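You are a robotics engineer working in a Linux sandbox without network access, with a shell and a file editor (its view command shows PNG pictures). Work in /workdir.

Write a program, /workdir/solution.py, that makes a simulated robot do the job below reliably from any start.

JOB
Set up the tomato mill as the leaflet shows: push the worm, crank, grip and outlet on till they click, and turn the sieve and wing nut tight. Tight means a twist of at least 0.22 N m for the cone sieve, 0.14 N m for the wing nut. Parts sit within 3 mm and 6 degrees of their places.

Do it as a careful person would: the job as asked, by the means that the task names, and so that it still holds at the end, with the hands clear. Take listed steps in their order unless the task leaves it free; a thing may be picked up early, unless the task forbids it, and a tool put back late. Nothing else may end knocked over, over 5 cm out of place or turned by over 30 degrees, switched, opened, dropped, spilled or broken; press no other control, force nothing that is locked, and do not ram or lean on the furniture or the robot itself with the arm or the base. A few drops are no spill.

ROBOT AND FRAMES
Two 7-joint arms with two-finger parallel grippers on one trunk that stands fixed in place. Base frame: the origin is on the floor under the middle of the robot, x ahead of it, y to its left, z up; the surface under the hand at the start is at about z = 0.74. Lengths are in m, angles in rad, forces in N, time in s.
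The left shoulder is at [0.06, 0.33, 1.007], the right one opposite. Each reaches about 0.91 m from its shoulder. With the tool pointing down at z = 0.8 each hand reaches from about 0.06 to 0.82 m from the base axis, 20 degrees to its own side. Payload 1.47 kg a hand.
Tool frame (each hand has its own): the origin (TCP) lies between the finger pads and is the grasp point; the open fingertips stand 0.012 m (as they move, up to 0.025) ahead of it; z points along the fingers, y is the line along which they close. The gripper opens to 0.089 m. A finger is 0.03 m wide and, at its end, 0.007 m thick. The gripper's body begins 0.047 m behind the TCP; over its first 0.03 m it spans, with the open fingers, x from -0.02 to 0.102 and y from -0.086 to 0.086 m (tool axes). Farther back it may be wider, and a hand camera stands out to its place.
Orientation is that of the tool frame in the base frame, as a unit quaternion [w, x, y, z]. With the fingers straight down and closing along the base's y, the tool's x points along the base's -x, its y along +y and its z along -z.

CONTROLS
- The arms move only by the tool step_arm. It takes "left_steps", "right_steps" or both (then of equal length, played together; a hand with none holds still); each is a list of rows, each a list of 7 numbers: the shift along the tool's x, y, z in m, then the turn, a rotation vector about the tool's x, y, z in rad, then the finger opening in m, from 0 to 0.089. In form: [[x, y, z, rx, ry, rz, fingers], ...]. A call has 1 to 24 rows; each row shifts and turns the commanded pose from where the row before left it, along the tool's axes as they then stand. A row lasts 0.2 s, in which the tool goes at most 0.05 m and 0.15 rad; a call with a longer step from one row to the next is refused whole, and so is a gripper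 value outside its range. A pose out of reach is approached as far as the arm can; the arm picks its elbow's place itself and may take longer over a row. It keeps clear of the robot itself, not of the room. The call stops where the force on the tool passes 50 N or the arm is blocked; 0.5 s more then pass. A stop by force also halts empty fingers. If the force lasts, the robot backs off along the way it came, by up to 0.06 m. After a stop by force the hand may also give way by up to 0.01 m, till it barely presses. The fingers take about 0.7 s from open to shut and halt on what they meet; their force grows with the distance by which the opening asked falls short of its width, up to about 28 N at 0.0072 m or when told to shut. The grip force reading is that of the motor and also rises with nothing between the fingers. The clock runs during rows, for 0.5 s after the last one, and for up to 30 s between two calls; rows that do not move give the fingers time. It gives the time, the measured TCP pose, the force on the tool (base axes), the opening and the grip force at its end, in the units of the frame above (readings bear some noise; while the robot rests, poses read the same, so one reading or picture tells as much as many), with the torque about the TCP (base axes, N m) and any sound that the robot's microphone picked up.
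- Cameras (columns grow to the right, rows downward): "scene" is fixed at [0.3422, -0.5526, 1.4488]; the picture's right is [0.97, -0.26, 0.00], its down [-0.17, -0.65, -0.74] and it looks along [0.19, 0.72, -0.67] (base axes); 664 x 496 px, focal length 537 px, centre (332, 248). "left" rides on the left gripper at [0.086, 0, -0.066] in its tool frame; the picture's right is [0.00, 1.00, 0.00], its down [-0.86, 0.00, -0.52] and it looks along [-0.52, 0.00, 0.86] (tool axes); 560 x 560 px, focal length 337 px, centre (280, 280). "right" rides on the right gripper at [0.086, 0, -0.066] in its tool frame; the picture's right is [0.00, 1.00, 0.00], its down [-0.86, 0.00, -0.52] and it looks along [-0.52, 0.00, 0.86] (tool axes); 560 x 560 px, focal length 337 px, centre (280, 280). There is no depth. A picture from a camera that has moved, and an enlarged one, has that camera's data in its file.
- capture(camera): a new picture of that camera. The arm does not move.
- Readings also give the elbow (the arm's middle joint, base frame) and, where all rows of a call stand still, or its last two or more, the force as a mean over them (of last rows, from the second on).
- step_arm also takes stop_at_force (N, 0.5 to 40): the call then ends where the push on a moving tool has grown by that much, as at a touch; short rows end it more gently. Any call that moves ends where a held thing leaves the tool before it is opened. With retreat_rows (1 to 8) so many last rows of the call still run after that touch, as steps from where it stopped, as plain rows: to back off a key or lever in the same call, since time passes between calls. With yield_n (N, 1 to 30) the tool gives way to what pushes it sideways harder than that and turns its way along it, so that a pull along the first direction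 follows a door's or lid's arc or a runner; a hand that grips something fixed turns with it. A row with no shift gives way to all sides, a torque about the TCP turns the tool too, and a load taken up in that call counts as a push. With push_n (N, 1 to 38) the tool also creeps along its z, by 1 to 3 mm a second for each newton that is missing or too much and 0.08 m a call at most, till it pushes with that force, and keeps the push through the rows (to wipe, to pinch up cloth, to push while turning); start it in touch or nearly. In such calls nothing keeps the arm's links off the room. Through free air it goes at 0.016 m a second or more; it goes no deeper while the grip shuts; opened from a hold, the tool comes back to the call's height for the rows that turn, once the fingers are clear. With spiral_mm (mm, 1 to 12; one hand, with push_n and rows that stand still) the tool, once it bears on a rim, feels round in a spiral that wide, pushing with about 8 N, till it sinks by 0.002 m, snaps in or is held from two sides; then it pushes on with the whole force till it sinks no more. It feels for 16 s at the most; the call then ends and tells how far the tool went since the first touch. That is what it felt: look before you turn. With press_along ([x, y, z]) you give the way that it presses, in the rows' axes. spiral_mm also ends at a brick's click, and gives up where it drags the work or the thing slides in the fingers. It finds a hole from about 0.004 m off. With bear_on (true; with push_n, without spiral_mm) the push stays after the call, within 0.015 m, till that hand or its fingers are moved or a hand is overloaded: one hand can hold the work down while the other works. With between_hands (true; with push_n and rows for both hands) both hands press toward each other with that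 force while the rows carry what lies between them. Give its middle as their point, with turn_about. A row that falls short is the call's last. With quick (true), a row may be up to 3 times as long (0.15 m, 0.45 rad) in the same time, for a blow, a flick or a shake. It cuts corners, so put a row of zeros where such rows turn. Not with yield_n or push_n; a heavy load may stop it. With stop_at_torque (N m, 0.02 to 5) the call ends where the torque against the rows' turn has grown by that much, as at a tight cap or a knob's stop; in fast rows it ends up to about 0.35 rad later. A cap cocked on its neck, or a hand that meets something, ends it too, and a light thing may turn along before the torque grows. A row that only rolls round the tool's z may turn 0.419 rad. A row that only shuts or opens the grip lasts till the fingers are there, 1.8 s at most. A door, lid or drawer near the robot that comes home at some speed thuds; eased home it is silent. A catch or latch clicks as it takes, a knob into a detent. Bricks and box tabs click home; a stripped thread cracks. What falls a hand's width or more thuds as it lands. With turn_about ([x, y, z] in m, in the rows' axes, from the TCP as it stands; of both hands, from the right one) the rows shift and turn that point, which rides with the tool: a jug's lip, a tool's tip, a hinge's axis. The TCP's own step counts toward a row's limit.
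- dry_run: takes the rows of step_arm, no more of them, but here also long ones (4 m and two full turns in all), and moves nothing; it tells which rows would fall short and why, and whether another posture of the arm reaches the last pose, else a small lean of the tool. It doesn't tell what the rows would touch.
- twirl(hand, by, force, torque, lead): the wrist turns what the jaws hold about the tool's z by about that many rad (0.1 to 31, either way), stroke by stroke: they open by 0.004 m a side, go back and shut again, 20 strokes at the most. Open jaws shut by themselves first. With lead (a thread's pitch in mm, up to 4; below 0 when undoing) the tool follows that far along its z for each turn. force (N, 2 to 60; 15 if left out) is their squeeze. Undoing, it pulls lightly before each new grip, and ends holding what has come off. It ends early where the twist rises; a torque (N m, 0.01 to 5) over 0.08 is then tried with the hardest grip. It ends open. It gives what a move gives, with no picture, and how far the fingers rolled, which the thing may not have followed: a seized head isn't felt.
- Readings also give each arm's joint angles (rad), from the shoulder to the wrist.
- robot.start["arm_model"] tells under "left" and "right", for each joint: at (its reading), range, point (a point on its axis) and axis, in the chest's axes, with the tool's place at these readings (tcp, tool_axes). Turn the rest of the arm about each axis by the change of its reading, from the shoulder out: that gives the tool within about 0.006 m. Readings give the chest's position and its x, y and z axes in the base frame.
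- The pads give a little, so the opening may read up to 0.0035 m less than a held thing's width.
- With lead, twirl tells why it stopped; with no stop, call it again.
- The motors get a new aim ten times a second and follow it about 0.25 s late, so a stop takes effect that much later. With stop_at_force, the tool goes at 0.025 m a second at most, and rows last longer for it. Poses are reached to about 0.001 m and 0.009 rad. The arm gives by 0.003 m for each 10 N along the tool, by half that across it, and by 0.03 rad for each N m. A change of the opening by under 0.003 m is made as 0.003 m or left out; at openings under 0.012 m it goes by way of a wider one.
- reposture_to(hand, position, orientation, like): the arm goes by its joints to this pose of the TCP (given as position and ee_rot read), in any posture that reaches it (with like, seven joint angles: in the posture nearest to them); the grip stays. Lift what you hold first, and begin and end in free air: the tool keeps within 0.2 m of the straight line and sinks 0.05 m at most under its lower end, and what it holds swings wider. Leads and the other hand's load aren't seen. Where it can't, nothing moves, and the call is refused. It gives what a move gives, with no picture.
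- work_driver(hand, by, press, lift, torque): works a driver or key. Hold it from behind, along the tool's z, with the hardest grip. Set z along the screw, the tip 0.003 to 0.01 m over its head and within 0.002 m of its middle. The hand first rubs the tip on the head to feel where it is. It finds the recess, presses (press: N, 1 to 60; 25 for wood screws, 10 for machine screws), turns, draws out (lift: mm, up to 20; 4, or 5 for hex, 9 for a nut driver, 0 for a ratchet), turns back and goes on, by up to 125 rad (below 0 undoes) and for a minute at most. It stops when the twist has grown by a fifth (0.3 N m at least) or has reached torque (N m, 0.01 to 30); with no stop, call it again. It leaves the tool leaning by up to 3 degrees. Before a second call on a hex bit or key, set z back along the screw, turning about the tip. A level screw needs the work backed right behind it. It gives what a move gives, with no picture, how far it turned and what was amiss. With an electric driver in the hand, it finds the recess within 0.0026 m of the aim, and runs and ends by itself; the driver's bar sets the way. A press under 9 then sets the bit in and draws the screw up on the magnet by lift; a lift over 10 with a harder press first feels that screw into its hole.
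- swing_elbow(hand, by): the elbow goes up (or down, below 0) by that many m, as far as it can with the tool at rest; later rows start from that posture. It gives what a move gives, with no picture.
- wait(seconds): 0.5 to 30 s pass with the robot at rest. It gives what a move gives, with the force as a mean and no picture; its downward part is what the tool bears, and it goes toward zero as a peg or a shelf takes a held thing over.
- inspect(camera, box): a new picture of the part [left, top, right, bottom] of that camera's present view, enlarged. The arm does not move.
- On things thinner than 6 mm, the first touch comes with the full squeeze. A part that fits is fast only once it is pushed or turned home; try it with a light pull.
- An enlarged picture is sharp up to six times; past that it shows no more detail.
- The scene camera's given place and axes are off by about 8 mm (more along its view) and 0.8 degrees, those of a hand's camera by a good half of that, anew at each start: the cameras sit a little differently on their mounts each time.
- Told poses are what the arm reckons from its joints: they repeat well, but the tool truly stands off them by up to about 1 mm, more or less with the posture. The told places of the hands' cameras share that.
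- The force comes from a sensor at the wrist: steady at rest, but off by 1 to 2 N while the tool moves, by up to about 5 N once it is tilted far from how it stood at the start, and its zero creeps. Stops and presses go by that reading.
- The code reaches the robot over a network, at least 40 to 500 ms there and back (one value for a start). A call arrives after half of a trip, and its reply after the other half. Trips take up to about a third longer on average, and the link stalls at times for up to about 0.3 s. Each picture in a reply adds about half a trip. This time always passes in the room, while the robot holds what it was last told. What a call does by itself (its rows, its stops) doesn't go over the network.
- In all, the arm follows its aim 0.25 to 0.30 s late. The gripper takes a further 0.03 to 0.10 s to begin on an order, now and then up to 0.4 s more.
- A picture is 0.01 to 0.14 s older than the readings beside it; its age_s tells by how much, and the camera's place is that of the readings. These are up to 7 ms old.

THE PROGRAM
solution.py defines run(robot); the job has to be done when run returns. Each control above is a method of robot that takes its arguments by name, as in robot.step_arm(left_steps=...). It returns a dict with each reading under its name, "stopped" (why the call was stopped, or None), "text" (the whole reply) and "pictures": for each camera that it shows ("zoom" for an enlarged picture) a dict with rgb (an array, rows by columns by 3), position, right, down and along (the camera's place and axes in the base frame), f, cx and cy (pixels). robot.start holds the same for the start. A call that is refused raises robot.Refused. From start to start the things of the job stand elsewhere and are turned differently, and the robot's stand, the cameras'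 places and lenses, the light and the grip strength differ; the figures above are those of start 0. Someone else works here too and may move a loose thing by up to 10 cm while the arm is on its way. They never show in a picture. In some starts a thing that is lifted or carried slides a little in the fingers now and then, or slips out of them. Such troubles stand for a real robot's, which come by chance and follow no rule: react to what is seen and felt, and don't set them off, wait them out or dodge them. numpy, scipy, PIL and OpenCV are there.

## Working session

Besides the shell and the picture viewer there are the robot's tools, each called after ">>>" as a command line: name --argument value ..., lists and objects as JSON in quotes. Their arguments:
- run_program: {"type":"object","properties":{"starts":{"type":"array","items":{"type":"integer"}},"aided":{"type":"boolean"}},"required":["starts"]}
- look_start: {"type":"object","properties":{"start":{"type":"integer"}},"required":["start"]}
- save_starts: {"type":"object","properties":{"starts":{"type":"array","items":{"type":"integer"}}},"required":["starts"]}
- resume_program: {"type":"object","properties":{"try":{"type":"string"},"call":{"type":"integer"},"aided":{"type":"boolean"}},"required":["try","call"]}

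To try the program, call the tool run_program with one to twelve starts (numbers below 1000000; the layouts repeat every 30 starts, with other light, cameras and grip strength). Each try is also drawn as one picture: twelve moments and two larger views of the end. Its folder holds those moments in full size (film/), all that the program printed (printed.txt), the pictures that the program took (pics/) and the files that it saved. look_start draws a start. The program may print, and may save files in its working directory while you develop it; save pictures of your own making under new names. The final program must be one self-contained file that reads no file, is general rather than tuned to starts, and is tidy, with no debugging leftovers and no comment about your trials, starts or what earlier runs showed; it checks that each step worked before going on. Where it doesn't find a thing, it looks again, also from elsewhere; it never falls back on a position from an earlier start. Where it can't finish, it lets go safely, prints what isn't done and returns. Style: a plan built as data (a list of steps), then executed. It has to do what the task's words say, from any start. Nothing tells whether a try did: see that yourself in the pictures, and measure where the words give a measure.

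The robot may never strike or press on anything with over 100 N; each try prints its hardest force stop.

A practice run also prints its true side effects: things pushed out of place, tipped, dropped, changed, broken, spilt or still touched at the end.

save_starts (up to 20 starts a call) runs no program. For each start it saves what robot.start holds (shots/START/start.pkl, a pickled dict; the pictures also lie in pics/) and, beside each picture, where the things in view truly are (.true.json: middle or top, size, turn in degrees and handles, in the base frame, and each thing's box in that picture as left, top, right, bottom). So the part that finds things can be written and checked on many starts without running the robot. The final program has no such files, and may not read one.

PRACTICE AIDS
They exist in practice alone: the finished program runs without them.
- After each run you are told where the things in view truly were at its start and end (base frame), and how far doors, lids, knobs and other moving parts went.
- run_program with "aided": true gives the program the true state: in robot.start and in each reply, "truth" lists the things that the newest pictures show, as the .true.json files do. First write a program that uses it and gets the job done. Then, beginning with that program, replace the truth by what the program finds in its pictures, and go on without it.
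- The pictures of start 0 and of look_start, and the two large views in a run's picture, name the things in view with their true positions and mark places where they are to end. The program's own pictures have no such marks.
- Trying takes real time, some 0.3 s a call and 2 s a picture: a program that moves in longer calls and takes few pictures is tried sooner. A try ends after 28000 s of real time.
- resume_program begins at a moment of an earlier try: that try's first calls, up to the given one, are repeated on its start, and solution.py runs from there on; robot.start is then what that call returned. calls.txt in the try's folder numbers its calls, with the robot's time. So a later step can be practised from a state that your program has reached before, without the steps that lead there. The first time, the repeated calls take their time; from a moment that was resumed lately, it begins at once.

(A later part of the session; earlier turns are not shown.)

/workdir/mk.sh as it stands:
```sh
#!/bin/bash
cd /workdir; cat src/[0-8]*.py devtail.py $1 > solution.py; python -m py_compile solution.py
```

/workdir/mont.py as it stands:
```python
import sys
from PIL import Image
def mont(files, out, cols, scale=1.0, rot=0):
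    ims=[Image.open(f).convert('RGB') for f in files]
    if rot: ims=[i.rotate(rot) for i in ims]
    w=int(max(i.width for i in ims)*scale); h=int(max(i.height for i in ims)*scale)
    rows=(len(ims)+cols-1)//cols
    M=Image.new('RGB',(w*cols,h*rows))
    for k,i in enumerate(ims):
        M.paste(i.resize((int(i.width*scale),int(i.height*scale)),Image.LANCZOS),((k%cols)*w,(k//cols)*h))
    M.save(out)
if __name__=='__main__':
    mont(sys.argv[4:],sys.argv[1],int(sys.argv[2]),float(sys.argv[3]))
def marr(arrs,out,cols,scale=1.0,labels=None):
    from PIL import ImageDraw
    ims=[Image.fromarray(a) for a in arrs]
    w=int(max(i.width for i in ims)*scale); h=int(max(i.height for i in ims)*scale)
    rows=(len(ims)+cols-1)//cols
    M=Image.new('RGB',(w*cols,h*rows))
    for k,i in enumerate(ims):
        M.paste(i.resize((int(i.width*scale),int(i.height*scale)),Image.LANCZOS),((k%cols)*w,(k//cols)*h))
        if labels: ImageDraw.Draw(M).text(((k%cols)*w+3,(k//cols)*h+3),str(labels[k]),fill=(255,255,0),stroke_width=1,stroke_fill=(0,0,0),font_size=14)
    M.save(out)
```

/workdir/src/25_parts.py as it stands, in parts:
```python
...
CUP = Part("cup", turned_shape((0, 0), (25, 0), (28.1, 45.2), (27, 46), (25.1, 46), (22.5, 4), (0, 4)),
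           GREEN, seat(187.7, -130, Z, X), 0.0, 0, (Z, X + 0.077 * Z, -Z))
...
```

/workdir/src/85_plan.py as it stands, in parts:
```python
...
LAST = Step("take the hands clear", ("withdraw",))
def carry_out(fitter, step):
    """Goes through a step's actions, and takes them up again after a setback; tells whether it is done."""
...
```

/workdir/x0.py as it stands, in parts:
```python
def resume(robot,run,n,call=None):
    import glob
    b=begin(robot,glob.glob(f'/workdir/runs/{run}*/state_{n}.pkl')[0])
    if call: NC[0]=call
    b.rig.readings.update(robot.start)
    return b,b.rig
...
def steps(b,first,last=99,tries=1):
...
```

>>> resume_program --try "071_start58" --call 223

```text
start 58: the program ran to its end; ended at 744 s after 94 calls; force stops 0; side effects: none; picture: runs/072_start58/film.png
truly, at the start (base frame, m): brass bush middle [0.626, 0.06, 0.745], turned -119.0 degrees; red hopper middle [0.408, 0.634, 0.778], turned 155.0 degrees; beech pusher middle [0.668, 0.372, 0.796], turned -103.0 degrees; sauce dish middle [0.625, 0.633, 0.758], turned -81.0 degrees; skin cup middle [0.668, 0.464, 0.763], turned -26.0 degrees; white worm middle [0.374, 0.416, 0.766], turned 83.0 degrees; cone sieve middle [0.543, 0.389, 0.794], turned -172.0 degrees; skin outlet middle [0.501, 0.303, 0.759], turned -163.0 degrees; mill crank middle [0.456, 0.209, 0.752], turned -6.0 degrees; wing nut middle [0.678, 0.22, 0.753], turned -29.0 degrees; crank grip middle [0.415, 0.134, 0.768], turned -147.0 degrees; oak stave middle [0.495, 0.001, 0.801], turned -180.0 degrees; oak stave middle [0.495, -0.051, 0.801], turned -180.0 degrees; oak stave middle [0.535, 0.001, 0.801], turned -180.0 degrees; strainer disc middle [0.39, -0.015, 0.752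], turned 90.0 degrees; worm rest middle [0.372, 0.406, 0.751], turned -97.0 degrees
truly, at the end (base frame, m): brass bush middle [0.6, 0.218, 0.87], turned 180.0 degrees; red hopper middle [0.408, 0.634, 0.778], turned 155.0 degrees; beech pusher middle [0.668, 0.372, 0.796], turned -103.0 degrees; sauce dish middle [0.625, 0.633, 0.758], turned -81.0 degrees; skin cup middle [0.668, 0.464, 0.763], turned -26.0 degrees; white worm middle [0.6, 0.294, 0.87], turned -180.0 degrees; cone sieve middle [0.543, 0.389, 0.794], turned -172.0 degrees; skin outlet middle [0.501, 0.303, 0.759], turned -163.0 degrees; mill crank middle [0.6, 0.188, 0.825], turned 8.0 degrees; wing nut middle [0.6, 0.18, 0.87], turned 0.0 degrees; crank grip middle [0.415, 0.134, 0.768], turned -147.0 degrees; oak stave middle [0.535, 0.001, 0.801], turned -180.0 degrees; oak stave middle [0.575, 0.001, 0.801], turned -180.0 degrees; oak stave middle [0.495, 0.001, 0.801], turned -180.0 degrees; oak stave middle [0.615, 0.001, 0.801], turned -180.0 degrees; oak stave middle [0.655, 0.001, 0.801], turned -180.0 degrees
```

```bash
cd /workdir && ./ov2 072; ./sh 072_start58 223 330 170 | head -150
```

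```text
## 072_start58 [317]  wing nut done real 429s cpu 11s rss 178 refused 0 leant 0 near 0 limit 0
[223] ===== turn the wing nut tight
[223] > put_on (wing nut)
[223] > line_up (left .)
 224 rp l p=[ -68.89 -166.6 4.51] F=[ 0.7 0.7 -0.6] g=20.0/27.9 dq 0.02 
 225 rp l p=[-46.71 -99.21 59.38] F=[ 0.3 0.2 -0.1] g=20.0/27.4 dq 0.03 
 226 rp l p=[ -30.24 -110.63 64.74] F=[-0.1 0.7 -1.3] g=20.0/27.8 dq 0.03 
 227 rp l p=[ -22.54 -119.94 60.37] F=[ 0. 0.5 -0.7] g=20.0/28.1 dq 0.03 
 228 rp l p=[ -12.38 -131.45 40.4 ] F=[-0.3 0.7 -0.3] g=20.0/28.0 dq 0.03 
 229 rp l p=[ -4.36 -133.16 4.73] F=[-0.5 0.9 -0.2] g=20.0/27.4 dq 0.05 
 230 wait l {'seconds': 0.5} p=[ -4.46 -133.16 4.73] F=[-0.4 0.7 -0.2] g=20.0/27.1 
[231] load wing nut 0.83 change in tool [ 0.22 0.03 -0.67 0.21 1.33 0.47] middle [ -0.58 -116.15 1.28]
 232 s l {'stop_at_force': 20} p=[ -4.64 -125.34 4.04] F=[-0.2 0.6 -0.1] g=20.0/27.7 de 8 
[232] < line_up (left .) . cpu 1.3
[232] > slide (left . . . True True)
 233 s l {'stop_at_force': 4} p=[ -4.34 -122.74 4.74] F=[-0.3 0.4 0.2] g=20.0/27.8 de 13 STOP | stopped in row 5 (left hand): the force on the tool changed by as much as 
 234 s l {'push_n': 4.30, 'yield_n': 2} p=[ -4.74 -121.94 5.14] F=[-0.4 -4.3 2. ] g=20.0/28.3 de 3 
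 235 s l {'push_n': 5.30, 'spiral_mm': 3} p=[ -4.23 -111.44 6.74] F=[0. 0.3 0.7] g=20.0/27.7 de 3 STOP | the left tool went since the first touch: [0.00, 0.01, 0.00] | st
 236 s l {'stop_at_force': 4} p=[ -4.23 -111.44 6.74] F=[0. 0.2 0.2] g=20.0/28.0 de 1 STOP | stopped in row 2 (left hand): the force on the tool changed by as much as was
 237 s l {'push_n': 4.30, 'yield_n': 2} p=[ -4.33 -111.44 6.84] F=[-1.6 -4.4 -0.5] g=20.0/27.9 de 1 
 238 s l {'push_n': 5.30, 'spiral_mm': 3} p=[ -4.63 -110.94 6.74] F=[ 4.1 -3.9 1. ] g=20.0/28.2 de 11 | the left tool went since the first touch: [-0.00, 0.00, 0.00]
[238] < slide (left . . . True True) True cpu 0.0
[238] > tighten (wing nut)
 239 s l p=[ -4.63 -110.94 6.84] F=[-0.5 1.1 0. ] g=32.0/0.1 de 0 
 240 s l {'stop_at_force': 15} p=[ -36.19 -151.98 31.93] F=[0. 1.1 0. ] g=32.0/0.2 de 26 
[241] on mill wing nut 0.77 207 [-2.76 0.79 5.65] tilt 0.3 roll -131.2 middle [ 0.65 -94.6 2.75]
[241] < turning_way (wing nut . ()) Way(0.88 right w20 tilt60 at [ -0. -78. 0.] z [ 0.78 0.5 -0.38]) cpu 2.2
[241] < turning_way (wing nut . (hopper outlet cup pusher grip sieve dish)) Way(0.88 right w20 tilt60 at [ -0. -78. 0.] z [ 0.78 0.5 -0.38]) cpu 1.6
 242 rp l p=[-73.2 -53.68 90.63] F=[-0.2 0.7 0.4] g=32.0/0.0 dq 0.03 
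 243 rp l p=[-136.82 14.99 34.12] F=[ 0.2 1.2 -0.1] g=32.0/0.1 dq 0.01 
 244 rp l p=[-220.56 34.38 -10. ] F=[ 0. 0.2 -0.1] g=32.0/0.1 dq 0.01 
 245 rp l p=[-228.03 60.73 -42.79] F=[-0.1 0. -0.2] g=32.0/0.0 dq 0.01 
 246 rp l p=[-229.37 73.64 -54.38] F=[-0.2 0.2 -0.1] g=32.0/0.0 dq 0.01 
 247 rp l p=[-223.46 84.83 -52.35] F=[-0.1 -0.1 -0.3] g=32.0/0.0 dq 0.02 
 248 rp l p=[-198.71 114.15 -17.74] F=[-0.3 0.1 -0.6] g=32.0/0.1 dq 0.02 
 249 rp l p=[-225.04 297.81 234.29] F=[ 0.2 0. -0.5] g=32.0/0.2 dq 0.02 
 250 wait l {'seconds': 0.5} p=[-224.74 297.81 234.3 ] F=[ 0.4 0.2 -0.4] g=32.0/0.0 
 251 rp r p=[ -53.93 -135.87 28.12] F=[-0.7 -0.9 -1.5] g=39.5/0.1 dq 0.01 
 252 wait r {'seconds': 0.5} p=[ -53.93 -135.87 27.82] F=[-0.6 -0.8 -1.5] g=39.5/0.0 
 253 s r p=[ -53.83 -135.87 27.92] F=[-0.6 -1. -1.5] g=55.5/0.1 de 0 
 254 s r {'stop_at_force': 5} p=[ -9.44 -105.69 4.28] F=[-0.7 -0.6 -1.4] g=55.5/0.2 de 54 
 255 s r p=[ -8.94 -105.49 5.58] F=[ 0.7 -0.7 1.1] g=19.2/27.9 de 1 
 256 s r {'stop_at_torque': 0.36, 'push_n': 3.80, } p=[ -0.26 -105.61 11.5 ] F=[-1.3 -4.3 2.4] g=19.2/27.9 de 211 
[256] twist 0.02
 257 s r p=[ -0.26 -105.61 11.5 ] F=[ 0. -1.2 -0.8] g=55.5/0.0 de 1 
[257] twist 0.01
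 258 s r {'stop_at_force': 20} p=[ -1.6 -113.02 23.09] F=[ 0. -1.1 -1.1] g=55.5/0.1 de 11 
 259 s r {'stop_at_force': 12} p=[ 42.38 -114.66 28.32] F=[-0.2 -1.4 0. ] g=55.5/0.0 de 40 
 260 s r {'stop_at_force': 20} p=[ -0.55 -105.91 9.7 ] F=[-0.3 -1.2 -0.8] g=55.5/0.1 de 30 
 261 s r {'stop_at_force': 20} p=[ -8.03 -105.89 3.48] F=[-0.6 -0.7 -1.3] g=55.5/0.0 de 224 
 262 s r p=[ -7.44 -106.3 4.78] F=[ 0.4 -1.2 1.4] g=19.5/27.7 de 0 
 263 s r {'stop_at_torque': 0.36, 'push_n': 3.80, } p=[ -0.05 -106.11 9.9 ] F=[-1.3 -5.1 2.3] g=19.5/27.7 de 232 
[263] twist 0.06
 264 s r p=[ -0.65 -105.81 9.7 ] F=[-0.2 -1.1 -0.8] g=55.5/0.0 de 1 
[264] twist 0.03
 265 s r {'stop_at_force': 20} p=[ -3. -113.12 23.79] F=[-0.2 -1. -0.9] g=55.5/0.0 de 14 
 266 s r {'stop_at_force': 12} p=[ 43.38 -115.36 28.13] F=[ 0. -0.8 -0.7] g=55.5/0.1 de 42 
 267 s r {'stop_at_force': 20} p=[ -0.75 -105.01 10.1 ] F=[-0.1 -1. -0.6] g=55.5/0.1 de 30 
 268 s r {'stop_at_force': 20} p=[ -7.94 -106.49 3.68] F=[-1. -0.7 -0.9] g=55.5/0.1 de 237 
[268] astray 26 tighten
 269 s r p=[ -7.14 -107. 4.68] F=[ 0.9 -1.4 1.5] g=19.5/28.1 de 2 
 270 s r {'stop_at_torque': 0.36, 'push_n': 3.80, } p=[ -0.05 -107.11 9.4 ] F=[ 0.4 -5.2 3.1] g=19.5/27.8 de 248 
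[270] twist 0.03
 271 s r p=[ -1.05 -106.61 9.6 ] F=[-0.1 -1. -1.1] g=55.5/0.0 de 2 
[271] twist 0.02
 272 s r {'stop_at_force': 20} p=[ -3. -112.22 23.59] F=[-0.3 -1.2 -1.2] g=55.5/0.0 de 11 
 273 s r {'stop_at_force': 12} p=[ 43.78 -116.46 28.43] F=[ 0.2 -2.9 0. ] g=55.5/0.1 de 39 
 274 s r {'stop_at_force': 20} p=[ -1.65 -103.9 9.6 ] F=[-0.1 -1.1 -0.7] g=55.5/0.1 de 28 
 275 s r {'stop_at_force': 20} p=[ -8.14 -105.79 3.88] F=[-0.7 -0.6 -1.2] g=55.5/0.2 de 259 
[275] astray 43 tighten
 276 s r {'stop_at_force': 20} p=[ -56.03 -135.17 27.71] F=[-0.5 -0.8 -1.4] g=55.5/0.1 de 57 
 277 rp r p=[ -53.93 -135.37 27.32] F=[-0.8 -0.6 -1.2] g=55.5/0.0 dq 0.01 
 278 wait r {'seconds': 0.5} p=[ -53.93 -135.47 27.12] F=[-0.8 -0.6 -1.2] g=55.5/0.1 
 279 s r {'stop_at_force': 5} p=[ -9.24 -105.69 4.48] F=[-0.7 -0.8 -1.1] g=55.5/0.1 de 54 
 280 s r p=[ -9.64 -106.39 5.78] F=[-2.4 -2.9 0.9] g=19.5/27.0 de 1 
 281 s r {'stop_at_torque': 0.36, 'push_n': 3.60, } p=[ -0.16 -106.11 12. ] F=[-4.3 -5.2 3.4] g=19.5/26.8 de 215 
[281] twist 0.03
 282 s r p=[ -0.26 -106.21 12. ] F=[-0.2 -1.2 -0.8] g=55.5/0.0 de 1 
[282] twist 0.04
 283 s r {'stop_at_force': 20} p=[ -1.2 -114.02 23.89] F=[-0.2 -0.9 -0.7] g=55.5/0.0 de 10 
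 284 s r {'stop_at_force': 12} p=[ 42.99 -115.76 27.32] F=[-0.2 -0.9 -0.9] g=55.5/0.0 de 41 
 285 s r {'stop_at_force': 20} p=[ -0.55 -105.11 10.7 ] F=[ 0. -1.3 -0.8] g=55.5/0.0 de 29 
 286 s r {'stop_at_force': 20} p=[ -9.04 -105.49 4.28] F=[-0.6 -0.8 -1.3] g=55.5/0.2 de 225 
 287 s r p=[ -8.04 -105.8 5.08] F=[ 1.7 -1.5 1. ] g=19.5/28.0 de 1 
 288 s r {'stop_at_torque': 0.36, 'push_n': 3.60, } p=[ 0.05 -105.61 10.51] F=[ 1.4 -4.2 1.8] g=19.5/27.6 de 232 
[288] twist 0.03
 289 s r p=[ 0.05 -105.61 10.51] F=[-0.1 -1.2 -0.8] g=55.5/0.0 de 0 
[289] twist 0.02
 290 s r {'stop_at_force': 20} p=[ -3.2 -112.91 22.89] F=[-0.1 -1. -0.9] g=55.5/0.1 de 12 
 291 s r {'stop_at_force': 12} p=[ 43.28 -115.76 28.13] F=[-0.6 -2.7 0.5] g=55.5/0.0 de 41 
 292 s r {'stop_at_force': 20} p=[ -1.25 -104.71 10.1 ] F=[ 0.2 -1.6 -1.3] g=55.5/0.0 de 29 
 293 s r {'stop_at_force': 20} p=[ -9.14 -105.99 4.18] F=[-0.7 -0.7 -1.2] g=55.5/0.1 de 241 
[293] astray 29 tighten
 294 s r p=[ -9.14 -106.89 5.78] F=[-2.8 -3.3 1.7] g=19.5/28.0 de 0 
 295 s r {'stop_at_torque': 0.36, 'push_n': 3.60, } p=[ -5.35 -107. 9.89] F=[-1. -4.4 2.5] g=19.5/27.8 de 193 
 296 s r {'stop_at_torque': 0.36, 'push_n': 3.60, } p=[ -0.16 -106.81 11.2 ] F=[ 0.5 -4.3 2.6] g=19.5/28.2 de 84 
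[296] twist 0.05
 297 s r p=[ -1.16 -106.41 12.6 ] F=[ 0. -1.1 -0.9] g=55.5/0.0 de 1 
[297] twist -0.01
 298 s r {'stop_at_force': 20} p=[ -2.5 -113.42 22.89] F=[-0.1 -1. -0.9] g=55.5/0.0 de 9 
 299 s r {'stop_at_force': 12} p=[ 43.28 -116.16 27.73] F=[-0.3 -2.7 -0.1] g=55.5/0.5 de 41 
 300 s r {'stop_at_force': 20} p=[ -1.25 -103.71 10. ] F=[ 0. -0.8 -0.8] g=55.5/0.1 de 29 
 301 s r {'stop_at_force': 20} p=[ -8.04 -105.99 3.78] F=[-0.8 -0.6 -1.4] g=55.5/0.1 de 255 
[301] astray 40 tighten
 302 s r {'stop_at_force': 20} p=[ -56.53 -134.97 27.71] F=[-0.4 -0.5 -1.3] g=55.5/0.0 de 55 
 303 rp r p=[ -54.43 -136.07 27.42] F=[-0.6 -0.8 -1.4] g=55.5/0.1 dq 0.01 
 304 wait r {'seconds': 0.5} p=[ -54.33 -135.97 27.72] F=[-0.7 -0.6 -1.2] g=55.5/0.1 
 305 s r {'stop_at_force': 5} p=[ -8.34 -105.19 4.08] F=[-0.8 -0.6 -1.4] g=55.5/0.0 de 55 
 306 s r p=[ -9.34 -105.59 5.78] F=[-4. -3.1 1.3] g=19.5/27.6 de 2 
 307 s r {'stop_at_torque': 0.36, 'push_n': 3.60, } p=[ -5.65 -105.6 9.89] F=[-3.5 -3.5 1.7] g=19.5/28.2 de 154 
 308 s r {'stop_at_torque': 0.36, 'push_n': 3.60, } p=[ -4.15 -105.7 10.09] F=[-0.5 -0.7 -0.2] g=20.5/27.6 de 36 STOP | stopped in row 10 (right hand): the torque grew by
[308] twist 0.32
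 309 s r p=[ -4.05 -105.8 10.09] F=[-0.4 -1. -0.7] g=56.0/0.0 de 2 
[309] twist 0.07
 310 s r {'stop_at_force': 20} p=[ -8.33 -105.29 3.58] F=[-0.7 -0.6 -1.2] g=56.0/0.0 de 189 
 311 s r p=[ -7.64 -105.4 5.18] F=[ 0.6 -0.4 1.5] g=19.2/27.7 de 0 
 312 s r {'stop_at_torque': 0.36, 'push_n': 3.60, } p=[ -4.25 -104.6 8.09] F=[ 1. -5.2 1.1] g=19.2/27.2 de 164 
 313 s r {'stop_at_torque': 0.36, 'push_n': 3.60, } p=[ -3.15 -104.6 8.4 ] F=[ 1.6 -2.8 -0.8] g=20.0/28.1 de 32 STOP | stopped in row 9 (right hand): the torque grew by t
[313] twist 0.23
 314 s r p=[ -3.15 -104.5 8.4 ] F=[-0.3 -1. -0.8] g=55.5/0.1 de 0 
[314] twist 0.07
 315 s r {'stop_at_force': 20} p=[ -9.53 -104.79 4.08] F=[-0.9 -0.8 -1.3] g=55.5/0.0 de 199 
 316 s r {'stop_at_force': 20} p=[ -54.83 -135.07 28.42] F=[-0.6 -0.5 -1.3] g=55.5/0.1 de 55 
[316] > check (wing nut)
[317] on mill wing nut 0.79 195 [-0.25 -0.14 0.13] tilt 0.3 roll 50.2 middle [ -0.29 -89.08 0.21]
[317] SNAPSHOT wing nut done real 429s cpu 11s rss 178
```

```bash
cd /workdir && ls runs/071_start57/state_* | tail -20 && cat > e3.py <<'E'
def run(robot):
    b,r=resume(robot,'071_start57',586)
    steps(b,CUP,99,10)
    carry_out(b,LAST)
E
./mk.sh "x0.py e3.py"
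```

```text
runs/071_start57/state_132.pkl
runs/071_start57/state_196.pkl
runs/071_start57/state_281.pkl
runs/071_start57/state_336.pkl
runs/071_start57/state_372.pkl
runs/071_start57/state_42.pkl
runs/071_start57/state_425.pkl
runs/071_start57/state_433.pkl
runs/071_start57/state_481.pkl
runs/071_start57/state_533.pkl
runs/071_start57/state_559.pkl
runs/071_start57/state_586.pkl
runs/071_start57/state_650.pkl
runs/071_start57/state_701.pkl
runs/071_start57/state_752.pkl
runs/071_start57/state_803.pkl
runs/071_start57/state_855.pkl
runs/071_start57/state_86.pkl
runs/071_start57/state_907.pkl
runs/071_start57/state_960.pkl
```

>>> resume_program --try "071_start57" --call 586

```text
start 57: the program ran to its end; ended at 1410 s after 103 calls; force stops 0; side effects: none; picture: runs/073_start57/film.png
truly, at the start (base frame, m): brass bush middle [0.672, -0.09, 0.745], turned 93.0 degrees; red hopper middle [0.437, 0.412, 0.778], turned 84.0 degrees; beech pusher middle [0.525, 0.042, 0.796], turned 39.0 degrees; sauce dish middle [0.62, 0.391, 0.758], turned 36.0 degrees; skin cup middle [0.733, 0.196, 0.763], turned 2.0 degrees; white worm middle [0.431, 0.159, 0.766], turned 85.0 degrees; cone sieve middle [0.526, 0.242, 0.794], turned 147.0 degrees; skin outlet middle [0.647, 0.148, 0.759], turned -5.0 degrees; mill crank middle [0.431, -0.059, 0.752], turned -4.0 degrees; wing nut middle [0.565, -0.17, 0.753], turned -19.0 degrees; crank grip middle [0.622, -0.169, 0.768], turned -77.0 degrees; oak stave middle [0.545, -0.249, 0.801], turned -180.0 degrees; strainer disc middle [0.44, -0.265, 0.752], turned 90.0 degrees; oak stave middle [0.585, -0.249, 0.801], turned -180.0 degrees; oak stave middle [0.545, -0.301, 0.801], turned -180.0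 degrees; worm rest middle [0.43, 0.149, 0.751], turned -95.0 degrees
truly, at the end (base frame, m): brass bush middle [0.65, -0.032, 0.87], turned 0.0 degrees; red hopper middle [0.65, 0.019, 0.945], turned -82.0 degrees; beech pusher middle [0.63, 0.026, 0.975], turned 15.0 degrees; sauce dish middle [0.65, 0.121, 0.758], turned 90.0 degrees; skin cup middle [0.65, 0.206, 0.763], turned 167.0 degrees; cone sieve middle [0.65, 0.121, 0.87], turned -180.0 degrees; skin outlet middle [0.65, 0.184, 0.87], turned 0.0 degrees; mill crank middle [0.65, -0.062, 0.825], turned 179.0 degrees; wing nut middle [0.65, -0.07, 0.87], turned 0.0 degrees; crank grip middle [0.649, -0.086, 0.78], turned 0.0 degrees; oak stave middle [0.545, -0.249, 0.801], turned -180.0 degrees; oak spacer middle [0.425, -0.37, 0.755], turned 90.0 degrees; oak stave middle [0.585, -0.301, 0.801], turned -180.0 degrees; strainer disc middle [0.44, -0.265, 0.752], turned 90.0 degrees; oak stave middle [0.585, -0.249, 0.801], turned -180.0 degrees; oak stave middle [0.625, -0.301, 0.801], turned -180.0 degrees
```

```bash
cd /workdir && grep SNAPSHOT runs/071_start57/log.txt; ./sh 071_start57 559 590 170; ./ov2 073; ./sh 073_start57 586 700 150; cat runs/073_start57/printed.txt | tail; ls runs/073_start57 runs/073_start57/film
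```

```text
[ 42] SNAPSHOT survey done real 270s cpu 43s rss 336
[ 86] SNAPSHOT worm done real 431s cpu 63s rss 336
[103] SNAPSHOT setback real 460s cpu 68s rss 336
[132] SNAPSHOT bush done real 507s cpu 71s rss 336
[196] SNAPSHOT crank done real 624s cpu 85s rss 336
[281] SNAPSHOT wing nut done real 784s cpu 97s rss 336
[336] SNAPSHOT grip done real 1038s cpu 145s rss 336
[372] SNAPSHOT setback real 1170s cpu 167s rss 336
[425] SNAPSHOT setback real 1396s cpu 180s rss 336
[433] SNAPSHOT setback real 1445s cpu 197s rss 336
[481] SNAPSHOT sieve done real 1551s cpu 211s rss 336
[533] SNAPSHOT outlet done real 1638s cpu 231s rss 336
[559] SNAPSHOT hopper done real 1671s cpu 236s rss 336
[586] SNAPSHOT pusher done real 1711s cpu 242s rss 336
[650] SNAPSHOT setback real 1773s cpu 246s rss 336
[701] SNAPSHOT setback real 1822s cpu 247s rss 336
[752] SNAPSHOT setback real 1871s cpu 249s rss 336
[803] SNAPSHOT setback real 1929s cpu 250s rss 336
[855] SNAPSHOT setback real 1985s cpu 252s rss 336
[907] SNAPSHOT setback real 2039s cpu 254s rss 336
[960] SNAPSHOT setback real 2110s cpu 256s rss 336
[1013] SNAPSHOT cup FAILED real 2170s cpu 258s rss 336
[559] on mill hopper 0.82 173 [ 0.48 0.43 -0.9 ] tilt 0.1 roll -135.3 middle [ 0.48 0.5 74.5 ]
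[559] SNAPSHOT hopper done real 1671s cpu 236s rss 336
[559] ===== stand the pusher in the hopper
[559] > put_on (pusher)
[559] < boxed_in (pusher) () cpu 0.0
[559] < handling (pusher . . ()) (Way(0.06 left w28 tilt30 at [-125. 23. -130.] z [ 0.48 0.13 -0.87]) Way(0.03 left w28 tilt30 at [ 0. -0. 31.] z [ 0.5 0. -0.87])) cpu 3.
[559] > pick (pusher Way(0.06 left w28 tilt30 at [-125. 23. -130.] z [ 0.48 0.13 -0.87]))
 560 rp l p=[-154. -56.26 149.2 ] F=[0. 1. 1.2] g=18.8/0.1 dq 0.03 
 561 rp l p=[-160.57 12.5 32.92] F=[-0.5 1.3 1.7] g=18.8/0.1 dq 0.00 
 562 wait l {'seconds': 0.5} p=[-160.27 12.4 33.22] F=[-0.3 1.2 1.5] g=18.8/0.1 
 563 s l p=[-160.37 12.4 33.22] F=[-0.3 1.3 1.4] g=43.9/0.1 de 0 
[564] close_look left pusher 0.85 [523.67 42.02 796.11] moved [0.99 0. ]
[565] < glance (left) False cpu 0.1
[566] < glance (right) False cpu 0.1
 567 s l {'stop_at_force': 5} p=[-132.02 21.72 -20.5 ] F=[-0.3 1.2 1.3] g=43.9/0.0 de 54 
 568 s l p=[-132.22 21.82 -20.3 ] F=[-0.3 1.3 1.5] g=27.7/28.3 de 1 
 569 s l {'stop_at_force': 8} p=[-131.7 21.79 19.3 ] F=[-0.3 1.3 0.8] g=27.7/28.2 de 27 
[570] load pusher 0.81 change in tool [-0.11 -0.06 -0.13 0.11 0.23 -0.45] middle [-125.62 22.93 -34.08]
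[570] > line_up (left .)
 571 rp l p=[-106.55 -29.12 148.69] F=[-0.4 1.1 0.8] g=27.7/28.2 dq 0.01 
 572 rp l p=[-135.46 -76.7 281.34] F=[0.1 1.3 0.6] g=27.7/28.3 dq 0.11 
 573 rp l p=[ -6.86 -0.99 236.31] F=[-0.1 1.2 0.9] g=27.7/28.2 dq 0.02 
 574 wait l {'seconds': 0.5} p=[ -6.76 -0.79 236.31] F=[0. 1.3 0.9] g=27.7/27.8 
[575] load pusher 0.85 change in tool [ 1.9 -0.36 -0.02 -1.16 -2.38 -0.04] middle [ 0.35 -0.37 182.42]
 576 rp l p=[ -4.26 0.34 236.4 ] F=[-0.3 1.2 0.7] g=27.7/27.2 dq 0.01 
 577 wait l {'seconds': 0.5} p=[ -4.36 0.34 236.4 ] F=[-0.2 1.3 0.8] g=27.7/27.9 
[578] load pusher 0.86 change in tool [ 0.08 -0.04 -0.05 -0.2 -0.06 -0.37] middle [ 0.53 -0.02 182.19]
 579 s l {'stop_at_force': 20} p=[ -5.22 0.37 230.5 ] F=[-0.3 1.1 0.8] g=27.7/27.9 de 2 
[579] < line_up (left .) . cpu 1.6
[579] > slide (left . . . True True)
 580 s l {'stop_at_force': 4} p=[ -4.08 -0.28 182.1 ] F=[-0.2 1.3 0.9] g=27.7/28.4 de 3 
 581 s l {'stop_at_force': 4} p=[ -3.25 -0.12 141.7 ] F=[-0.1 1.7 1.9] g=27.7/28.3 de 7 STOP | stopped in row 21 (left hand): the force on the tool changed by as much as 
 582 s l {'push_n': 5.79, 'yield_n': 2} p=[ -3.25 -0.22 141.7 ] F=[-1.6 2.6 5.3] g=27.7/27.8 de 0 
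[582] < slide (left . . . True True) True cpu 0.0
[582] > true_up (pusher)
 583 s l p=[ -3.25 -0.12 141.7 ] F=[-0.2 1.2 1.4] g=39.3/0.1 de 0 
 584 s l {'stop_at_force': 15} p=[-31.39 0.64 191.47] F=[-0.2 1.2 1.3] g=39.3/0.0 de 33 
[585] on mill pusher 0.84 152 [ 0.37 -0.56 -0.9 ] tilt 0.1 roll -14.9 middle [ 0.31 -0.47 87.1 ]
[585] > check (pusher)
[586] on mill pusher 0.84 152 [ 0.36 -0.52 -0.86] tilt 0.1 roll -14.9 middle [ 0.31 -0.46 87.14]
[586] SNAPSHOT pusher done real 1711s cpu 242s rss 336
[586] ===== set the cup under the outlet
[586] > put_on (cup)
[586] < handling (cup . . ()) (Way(0.25 left w56 tilt45 at [-189. 280. -130.] z [-0.18 0.68 -0.71]) Way(0.91 left w56 tilt45 at [ -0. 188. -130.] z [ 0.61 -0.35 -0.71])) 
[586] > pick (cup Way(0.25 left w56 tilt45 at [-189. 280. -130.] z [-0.18 0.68 -0.71]))
 587 rp l p=[-287.34 -67.87 150.76] F=[-0.7 1.1 2. ] g=39.3/0.1 dq 0.21 
 588 rp l p=[-203.14 62.48 30.43] F=[-0.7 1.4 2.2] g=39.3/0.0 dq 0.04 
 589 rp l p=[-183.31 144.02 -15.51] F=[-0.7 1.3 2.3] g=39.3/0.1 dq 0.03 
 590 rp l p=[-176.08 231.18 -42.87] F=[-0.7 1.3 2.4] g=39.3/0.2 dq 0.03 
## 073_start57 [687]  cup done real 1420s cpu 33s rss 182 refused 0 leant 0 near 0 limit 0
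[586] ===== set the cup under the outlet
[586] > put_on (cup)
[586] < handling (cup . . ()) (Way(0.26 left w56 tilt45 at [-189. 280. -130.] z [-0.18 0.68 -0.71]) Way(0.91 left w56 tilt45 at [ -0. 188. -130.] z [ 
[586] > pick (cup Way(0.26 left w56 tilt45 at [-189. 280. -130.] z [-0.18 0.68 -0.71]))
 587 rp l p=[-105.97 71.33 167.73] F=[-0.5 1.1 1.9] g=39.3/0.1 dq 0.02 
 588 rp l p=[-128.61 141.88 41.6 ] F=[-1.2 1.4 2.4] g=39.3/0.1 dq 0.04 
 589 rp l p=[-149.45 184.97 -6.28] F=[-0.8 1.4 2.4] g=39.3/0.0 dq 0.03 
 590 rp l p=[-175.98 231.68 -42.77] F=[-0.8 1.6 2.7] g=39.3/0.0 dq 0.04 
 591 wait l {'seconds': 0.5} p=[-175.78 231.48 -42.57] F=[-0.7 1.5 2.6] g=39.3/0.1 
 592 s l p=[-175.78 231.48 -42.57] F=[-0.7 1.4 2.6] g=71.9/0.2 de 0 
[593] close_look left cup 0.85 [461.29 299.38 763.16] moved [0.9 0. ]
[594] < glance (left) False cpu 0.1
[594] < glance (right) False cpu 0.0
 595 s l {'stop_at_force': 5} p=[-186.97 274.21 -84.36] F=[-0.8 1.5 2.6] g=71.9/0.0 de 12 
 596 s l p=[-186.87 274.01 -85.06] F=[-0.8 1.3 2.5] g=54.8/27.5 de 1 
 597 s l {'stop_at_force': 8} p=[-186.71 274.06 -44.76] F=[-0.9 1.4 1.7] g=54.8/27.7 de 28 
[598] load cup 0.87 change in tool [-0.57 0.07 -0.91 -0.01 0.13 0.1 ] middle [-188.29 280.24 -65.66]
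[598] > line_up (left .)
 599 rp l p=[-165.14 172.21 -18.16] F=[-0.9 1.5 1.4] g=54.8/27.7 dq 0.05 
 600 rp l p=[-163.44 62.25 21.44] F=[-0.6 1.1 1.1] g=54.8/27.3 dq 0.06 
 601 rp l p=[-44.65 175.87 -35.34] F=[-0.3 1. 0.5] g=54.8/27.5 dq 0.09 
 602 rp l p=[-24.26 179.97 -51.66] F=[-0.4 1.1 0.7] g=54.8/28.1 dq 0.09 
 603 s l {'stop_at_force': 8} p=[ -6.88 186.36 -74.97] F=[-0.2 1.1 0.5] g=54.8/27.6 de 31 
 604 wait l {'seconds': 0.5} p=[ -7.18 186.46 -74.87] F=[-0.2 1.1 0.8] g=54.8/27.5 
[605] load cup 0.86 change in tool [ 0.04 -0.03 0.07 -0.1 -0. -0.15] middle [ -0.14 187.98 -95.38]
 606 s l {'stop_at_force': 20} p=[ -6.52 185.58 -80.17] F=[-0.2 1.2 0.8] g=54.8/27.7 de 5 
[606] < line_up (left .) . cpu 1.5
[606] > slide (left . . . False True)
 607 s l {'stop_at_force': 4} p=[ -6.41 185.47 -84.87] F=[-0.1 1.1 1.7] g=54.8/27.9 de 4 STOP | stopped in row 4 (left hand): the force on the tool ch
 608 s l {'push_n': 3.29, 'yield_n': 6} p=[ -6.41 185.47 -84.87] F=[0.2 1.1 2. ] g=54.8/27.8 de 0 
[608] < slide (left . . . False True) True cpu 0.0
[608] > true_up (cup)
 609 s l p=[ -6.51 185.47 -84.97] F=[-0.2 1.1 1.2] g=66.3/0.0 de 0 
 610 s l {'stop_at_force': 15} p=[-47.62 175.27 -43.35] F=[-0.1 1.1 1.2] g=66.3/0.1 de 63 
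 611 rp l p=[-69.49 173.54 -55.1 ] F=[0. 1.1 0.9] g=66.3/0.1 dq 0.02 
 612 rp l p=[-92.36 173.51 -27.76] F=[-0.1 1.3 0.5] g=66.7/0.1 dq 0.03 
 613 wait l {'seconds': 0.5} p=[-92.26 173.1 -28.05] F=[0. 1.2 0.7] g=66.3/0.0 
[614] on mill cup 0.79 235 [ 0.26 -1.52 0.05] tilt 0.0 roll 165.1 middle [ -0.09 186.18 -106.95]
[614] > lead_on (cup)
[615] on mill cup 0.79 235 [ 0.25 -1.52 0.05] tilt 0.0 roll 165.1 middle [ -0.11 186.18 -106.95]
 616 rp l p=[-137.69 174.38 3.52] F=[0.2 1.1 0.8] g=66.7/0.1 dq 0.01 
 617 rp l p=[-48.62 185.74 -41.72] F=[-0.1 1.1 1. ] g=66.7/0.0 dq 0.01 
 618 wait l {'seconds': 0.5} p=[-48.82 185.44 -41.72] F=[-0.1 1. 1. ] g=66.7/0.1 
 619 s l p=[-48.82 185.44 -41.72] F=[0. 1. 1.] g=71.6/0.1 de 0 
 620 s l {'stop_at_force': 5} p=[ -7.23 185.23 -86.33] F=[0. 1.1 1. ] g=71.6/0.0 de 66 
 621 s l {'stop_at_force': 4} p=[ -6.63 186.74 -84.13] F=[-0.2 0.8 0.9] g=71.6/0.1 de 2 
 622 s l {'stop_at_force': 4} p=[ -6.93 186.63 -85.73] F=[-0.2 1. 1. ] g=71.6/0.1 de 2 
 623 s l p=[ -6.83 186.63 -85.33] F=[-0.4 1. 3.6] g=55.1/27.6 de 0 
[624] load cup 0.82 change in tool [-0.68 0.02 -0.66 -0.02 0.31 0.14] middle [ -0.06 187.09 -105.84]
 625 s l {'stop_at_force': 12} p=[ -6.78 186.97 -85.1 ] F=[0. 1.1 4. ] g=55.1/27.6 de 2 
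 626 s l p=[ -7.18 186.77 -86.5 ] F=[0. 1. 1.1] g=67.3/0.1 de 1 
 627 s l {'stop_at_force': 15} p=[-49.36 187.26 -44.29] F=[-0.3 1. 1. ] g=67.3/0.0 de 64 
 628 rp l p=[-95.09 180.93 -29.67] F=[0.1 0.9 0.7] g=67.3/0.0 dq 0.03 
 629 wait l {'seconds': 0.5} p=[-94.89 180.93 -29.67] F=[0.1 0.9 0.8] g=67.3/0.2 
[630] on mill cup 0.72 220 [ 0.08 -1.08 0.31] tilt 0.0 roll 165.1 middle [ -0.28 186.62 -106.69]
[630] > check (cup)
[631] on mill cup 0.71 220 [ 0.09 -1.07 0.3 ] tilt 0.0 roll 165.1 middle [ -0.27 186.63 -106.7 ]
[631] SNAPSHOT cup done real 1306s cpu 9s rss 181
[631] ===== set the dish under the sieve
[631] > put_on (dish)
[631] < handling (dish . . ()) (Way(inf) Way(inf)) cpu 0.7
[631] < handling (dish . . ()) (Way(0.42 left w4 tilt45 at [-170. 340. -130.] z [ 0. 0.71 -0.71]) Way(0.38 left w4 tilt45 at [ -0. 103. -130.] z [ 0.7
[631] > set_aside (dish (.) .)
[631] < handling (dish . . () (. . . . . . . . . . . . . . . . . . . . . . . (Way(0.14 left w4 tilt0 at [ -29. 372. -131.] z [ 0. -0. -1.]) Way(1.00 l
[631] > pick (dish Way(0.14 left w4 tilt0 at [ -29. 372. -131.] z [ 0. -0. -1.]))
 632 s l p=[-94.89 180.52 -29.58] F=[0.1 1. 1. ] g=20.1/0.1 de 0 
 633 rp l p=[-94.57 179.96 26.42] F=[0. 1.1 0.8] g=20.1/0.0 dq 0.01 
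 634 rp l p=[-34.99 283.24 -22.29] F=[-0.3 0.8 1.4] g=20.1/0.0 dq 0.01 
 635 rp l p=[-36.06 316.93 -34.02] F=[-0.5 1.2 1.7] g=20.1/0.0 dq 0.03 
 636 rp l p=[-50.38 332.3 -33.03] F=[-0.6 1. 1.7] g=20.1/0.1 dq 0.01 
 637 wait l {'seconds': 0.5} p=[-50.28 332.5 -33.03] F=[-0.6 1.1 1.7] g=20.1/0.0 
[638] close_look left dish 0.84 [619.75 391.13 757.01] moved [0.82 0.03]
[639] < glance (left) False cpu 0.1
[641] close_look right dish 0.73 [618.81 392.45 756.75] moved [2.33 0.19]
[641] < glance (right) False cpu 0.4
 642 s l {'stop_at_force': 5} p=[-51.6 333.41 -92.65] F=[-0.5 1.3 2. ] g=20.1/0.2 de 34 
 643 s l p=[-51.7 333.41 -92.95] F=[-0.7 1.3 1.9] g=4.0/26.0 de 1 
 644 s l {'stop_at_force': 8} p=[-51.95 333.47 -52.75] F=[-0.6 1.3 0.2] g=4.0/25.8 de 24 
[645] load dish 0.76 change in tool [ 0.29 -0.81 -0.52 -0.36 0.21 -0.28] middle [-30.29 372.64 -72.5 ]
[645] > put_down (left .)
[645] > line_up (left .)
 646 rp l p=[-87.95 334. -60.57] F=[-0.8 1.2 0.1] g=4.0/26.0 dq 0.01 
 647 rp l p=[-106.15 334.98 -64.38] F=[-0.2 1.1 0.4] g=4.0/25.8 dq 0.00 
 648 rp l p=[-125.35 335.65 -68.28] F=[-0.5 1.2 0. ] g=4.0/26.0 dq 0.01 
 649 wait l {'seconds': 0.5} p=[-125.35 335.65 -68.78] F=[-0.6 1.2 0.1] g=4.0/26.3 
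[650] load dish 0.76 change in tool [-0.02 0.05 0.3 0.33 -0.36 0.14] middle [-169.83 339.91 -87.13]
 651 s l {'stop_at_force': 20} p=[-125.18 335.92 -74.46] F=[-0.4 1.2 0.1] g=4.0/25.6 de 3 
[651] < line_up (left .) . cpu 1.7
[651] > slide (left . . .)
 652 s l {'stop_at_force': 4} p=[-125. 335.3 -92.65] F=[-0.1 0.8 1.7] g=4.0/26.0 de 15 
 653 s l {'push_n': 2.6, 'yield_n': 6} p=[-125.9 335.71 -92.65] F=[-0.4 0.9 1.3] g=4.0/25.9 de 2 
[653] < slide (left . . .) True cpu 0.0
 654 s l p=[-125.9 335.81 -92.65] F=[-0.6 1.2 1.8] g=15.8/0.0 de 0 
 655 s l {'stop_at_force': 15} p=[-126.13 335.77 -32.75] F=[-0.7 1.3 1.7] g=15.8/0.1 de 48 
[656] close_look left dish 0.79 [479.31 358.56 757.76] moved [0.63 0.11]
[656] < set_aside (dish (.) .) True cpu 17.2
[656] < handling (dish . . ()) (Way(0.23 left w4 tilt45 at [-171. 340. -130.] z [ 0.35 0.61 -0.71]) Way(0.47 left w4 tilt45 at [ -0. 103. -130.] z [ 0
[656] > pick (dish Way(0.23 left w4 tilt45 at [-171. 340. -130.] z [ 0.35 0.61 -0.71]))
 657 rp l p=[-93.54 334.52 39.44] F=[-0.6 1.3 1.6] g=15.8/0.0 dq 0.02 
 658 rp l p=[-171.03 258.85 -49.7 ] F=[-0.9 1.3 1.9] g=15.8/0.0 dq 0.05 
 659 wait l {'seconds': 0.5} p=[-170.83 258.85 -49.6 ] F=[-0.9 1.4 2. ] g=15.8/0.0 
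 660 s l p=[-170.83 258.85 -49.6 ] F=[-0.9 1.4 2.1] g=20.1/0.1 de 0 
[661] close_look left dish 0.83 [479.63 360.03 757.63] moved [1.5 0.1]
[662] < glance (left) False cpu 0.1
[662] < glance (right) False cpu 0.0
 663 s l {'stop_at_force': 5} p=[-149.78 297.45 -93.8 ] F=[-1. 1.5 1.9] g=20.1/0.0 de 46 
 664 s l p=[-149.58 297.35 -93.6 ] F=[-0.7 1.3 2. ] g=4.0/26.2 de 0 
 665 s l {'stop_at_force': 8} p=[-149.79 297.08 -54.3 ] F=[-0.8 1.3 0.2] g=4.0/26.3 de 38 
[666] load dish 0.84 change in tool [ 0.55 0.93 -1.1 0.25 0.03 -0. ] middle [-171.62 340.26 -72.96]
[666] > line_up (left .)
 667 rp l p=[-232.49 -16.3 35.1 ] F=[-0.6 1.1 -0.3] g=4.0/26.1 dq 0.17 
 668 rp l p=[-163.18 -10.02 -21.47] F=[-0.7 1. -0.2] g=4.0/26.0 dq 0.08 
 669 rp l p=[-114.43 16.43 -37.42] F=[-0.7 1.2 -0.5] g=4.0/26.2 dq 0.07 
 670 rp l p=[-65.31 61.6 -41.7 ] F=[-0.4 1.3 -0.6] g=4.0/26.6 dq 0.24 
[670] astray 25 swing
 671 rp l p=[-26.03 61.62 -80.52] F=[-0.3 1.1 -0.5] g=4.0/26.2 dq 0.23 
[671] astray 25 swing
 672 wait l {'seconds': 0.5} p=[-26.13 62.02 -80.32] F=[-0.3 1.1 -0.5] g=4.0/26.0 
[673] load dish 0.78 change in tool [ 0.37 0.04 -0.22 0.21 -0.13 0.24] middle [ -0.1 102.77 -99.33]
 674 s l {'stop_at_force': 20} p=[-26. 61.94 -87.76] F=[-0.2 1.3 -0.6] g=4.0/26.7 de 5 
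[674] < line_up (left .) . cpu 1.9
[674] > slide (left . . . False True)
 675 s l {'stop_at_force': 4} p=[-25.49 61.04 -92.96] F=[0.2 1.2 0.8] g=4.0/26.3 de 6 
 676 s l {'push_n': 1.99, 'yield_n': 6} p=[-26.19 61.24 -92.56] F=[-0.3 1.2 -0.6] g=4.0/26.3 de 1 
[676] < slide (left . . . False True) True cpu 0.0
[676] > true_up (dish)
 677 s l p=[-26.09 61.04 -92.36] F=[-0.2 1.3 1.1] g=15.8/0.0 de 1 
 678 s l {'stop_at_force': 15} p=[-68.12 61.14 -50.79] F=[-0.3 1.2 1. ] g=15.8/0.1 de 63 
 679 rp l p=[-107.54 14.36 7.22] F=[-0.2 1.3 0.8] g=15.8/0.0 dq 0.01 
 680 rp l p=[-95.46 95.74 -34.53] F=[0. 1.2 0.7] g=15.8/0.1 dq 0.05 
 681 wait l {'seconds': 0.5} p=[-95.36 95.84 -34.53] F=[-0.1 1. 0.8] g=15.8/0.0 
[682] on mill dish 0.75 201 [-0.64 -0.4 -0.11] tilt 0.0 roll 0.3 middle [ 0.2 102.06 -112.11]
[682] > check (dish)
[683] on mill dish 0.78 200 [-0.61 -0.4 -0.1 ] tilt 0.0 roll 0.3 middle [ 0.21 102.09 -112.1 ]
[683] SNAPSHOT dish done real 1415s cpu 33s rss 182
[683] ===== see that the cup is still in its place
[683] > put_on (cup)
[683] > true_up (cup)
 684 rp l p=[-95.04 181.31 -30.42] F=[0. 0.9 0.7] g=15.8/0.0 dq 0.03 
 685 wait l {'seconds': 0.5} p=[-94.84 181.31 -30.12] F=[0. 1. 0.8] g=15.8/0.0 
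[686] on mill cup 0.73 220 [ 0.22 -0.98 0.29] tilt 0.0 roll 165.1 middle [ -0.14 186.72 -106.71]
[686] > check (cup)
[687] on mill cup 0.73 220 [ 0.2 -0.99 0.3 ] tilt 0.0 roll 165.1 middle [ -0.16 186.71 -106.7 ]
[687] SNAPSHOT cup done real 1420s cpu 33s rss 182
 688 rp l p=[-284.85 284.39 283.4 ] F=[-0.7 0.9 1.7] g=15.8/0.0 dq 0.00 
 689 wait l {'seconds': 0.5} p=[-284.35 284.39 283.2 ] F=[-0.6 1. 1.8] g=15.8/0.0 
runs/073_start57:
593_look_cup.jpg
598_load_cup.jpg
605_load_cup.jpg
614_on_cup.jpg
615_on_cup.jpg
624_load_cup.jpg
630_on_cup.jpg
631_on_cup.jpg
638_look_dish.jpg
641_look_dish.jpg
645_load_dish.jpg
650_load_dish.jpg
656_look_dish.jpg
661_look_dish.jpg
666_load_dish.jpg
673_load_dish.jpg
682_on_dish.jpg
683_on_dish.jpg
686_on_cup.jpg
687_on_cup.jpg
calls.txt
film
film.png
log.txt
meta.pkl
pics
printed.txt
solution.py
state_631.pkl
state_683.pkl
state_687.pkl

runs/073_start57/film:
00_0s.png
01_36s.png
02_105s.png
03_153s.png
04_215s.png
05_337s.png
06_472s.png
07_735s.png
08_868s.png
09_1014s.png
10_1250s.png
11_1410s.png
```

View /workdir/runs/073_start57/film.png

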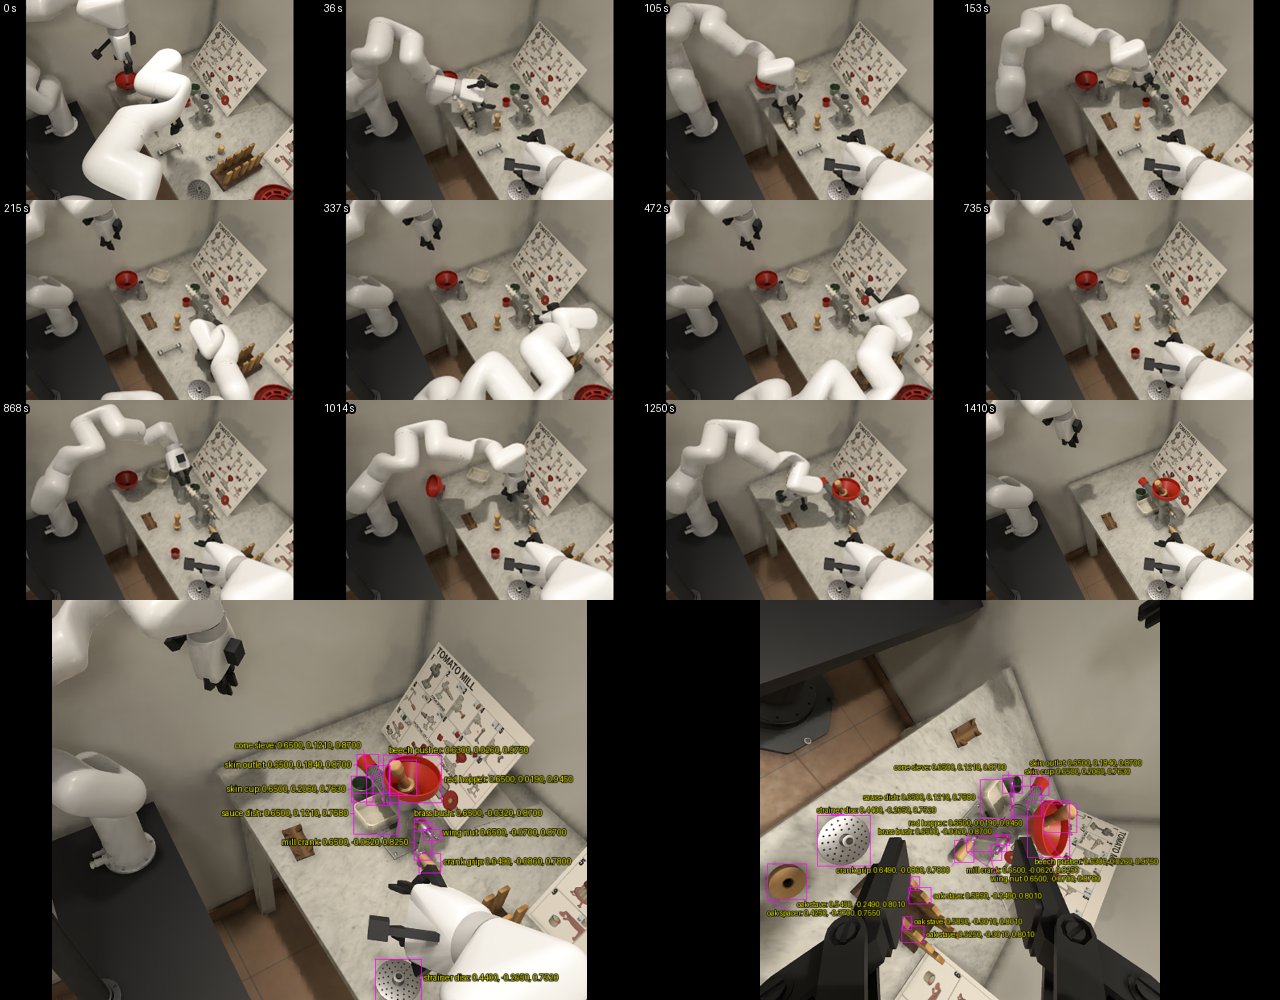

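```bash
cd /workdir && sed -n '575,590p' runs/073_start57/calls.txt | cut -c1-200; echo; sed -n '575,590p' runs/071_start57/calls.txt | cut -c1-200; ls runs/073_start57/pics | head; ls runs/071_start57/film; python mont.py /tmp/m.png 2 1 runs/073_start57/film/10_1250s.png runs/071_start57/film/11_*.png
```

```text
575 1218.8 s inspect
576 1220.3 s reposture_to
577 1221.5 s wait
578 1221.6 s inspect
579 1223.8 s step_arm
580 1229.3 s step_arm
581 1232.0 s step_arm
582 1234.3 s step_arm
583 1235.9 s step_arm
584 1239.0 s step_arm
585 1239.2 s inspect
586 1239.6 s inspect
587 1243.4 s reposture_to
588 1244.9 s reposture_to
589 1246.1 s reposture_to
590 1247.5 s reposture_to

575 1219.0 s inspect
576 1221.4 s reposture_to
577 1222.5 s wait
578 1222.7 s inspect
579 1224.3 s step_arm
580 1229.8 s step_arm
581 1235.1 s step_arm
582 1237.4 s step_arm
583 1238.9 s step_arm
584 1242.1 s step_arm
585 1242.2 s inspect
586 1242.7 s inspect
587 1245.6 s reposture_to
588 1247.8 s reposture_to
589 1249.1 s reposture_to
590 1250.2 s reposture_to
644_zoom.json
644_zoom.png
652_zoom.json
652_zoom.png
653_left.json
653_left.png
657_zoom.json
657_zoom.png
664_zoom.json
664_zoom.png
00_0s.png
01_49s.png
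02_105s.png
03_170s.png
04_271s.png
05_425s.png
06_592s.png
07_815s.png
08_1014s.png
09_1248s.png
10_1457s.png
11_1769s.png
```

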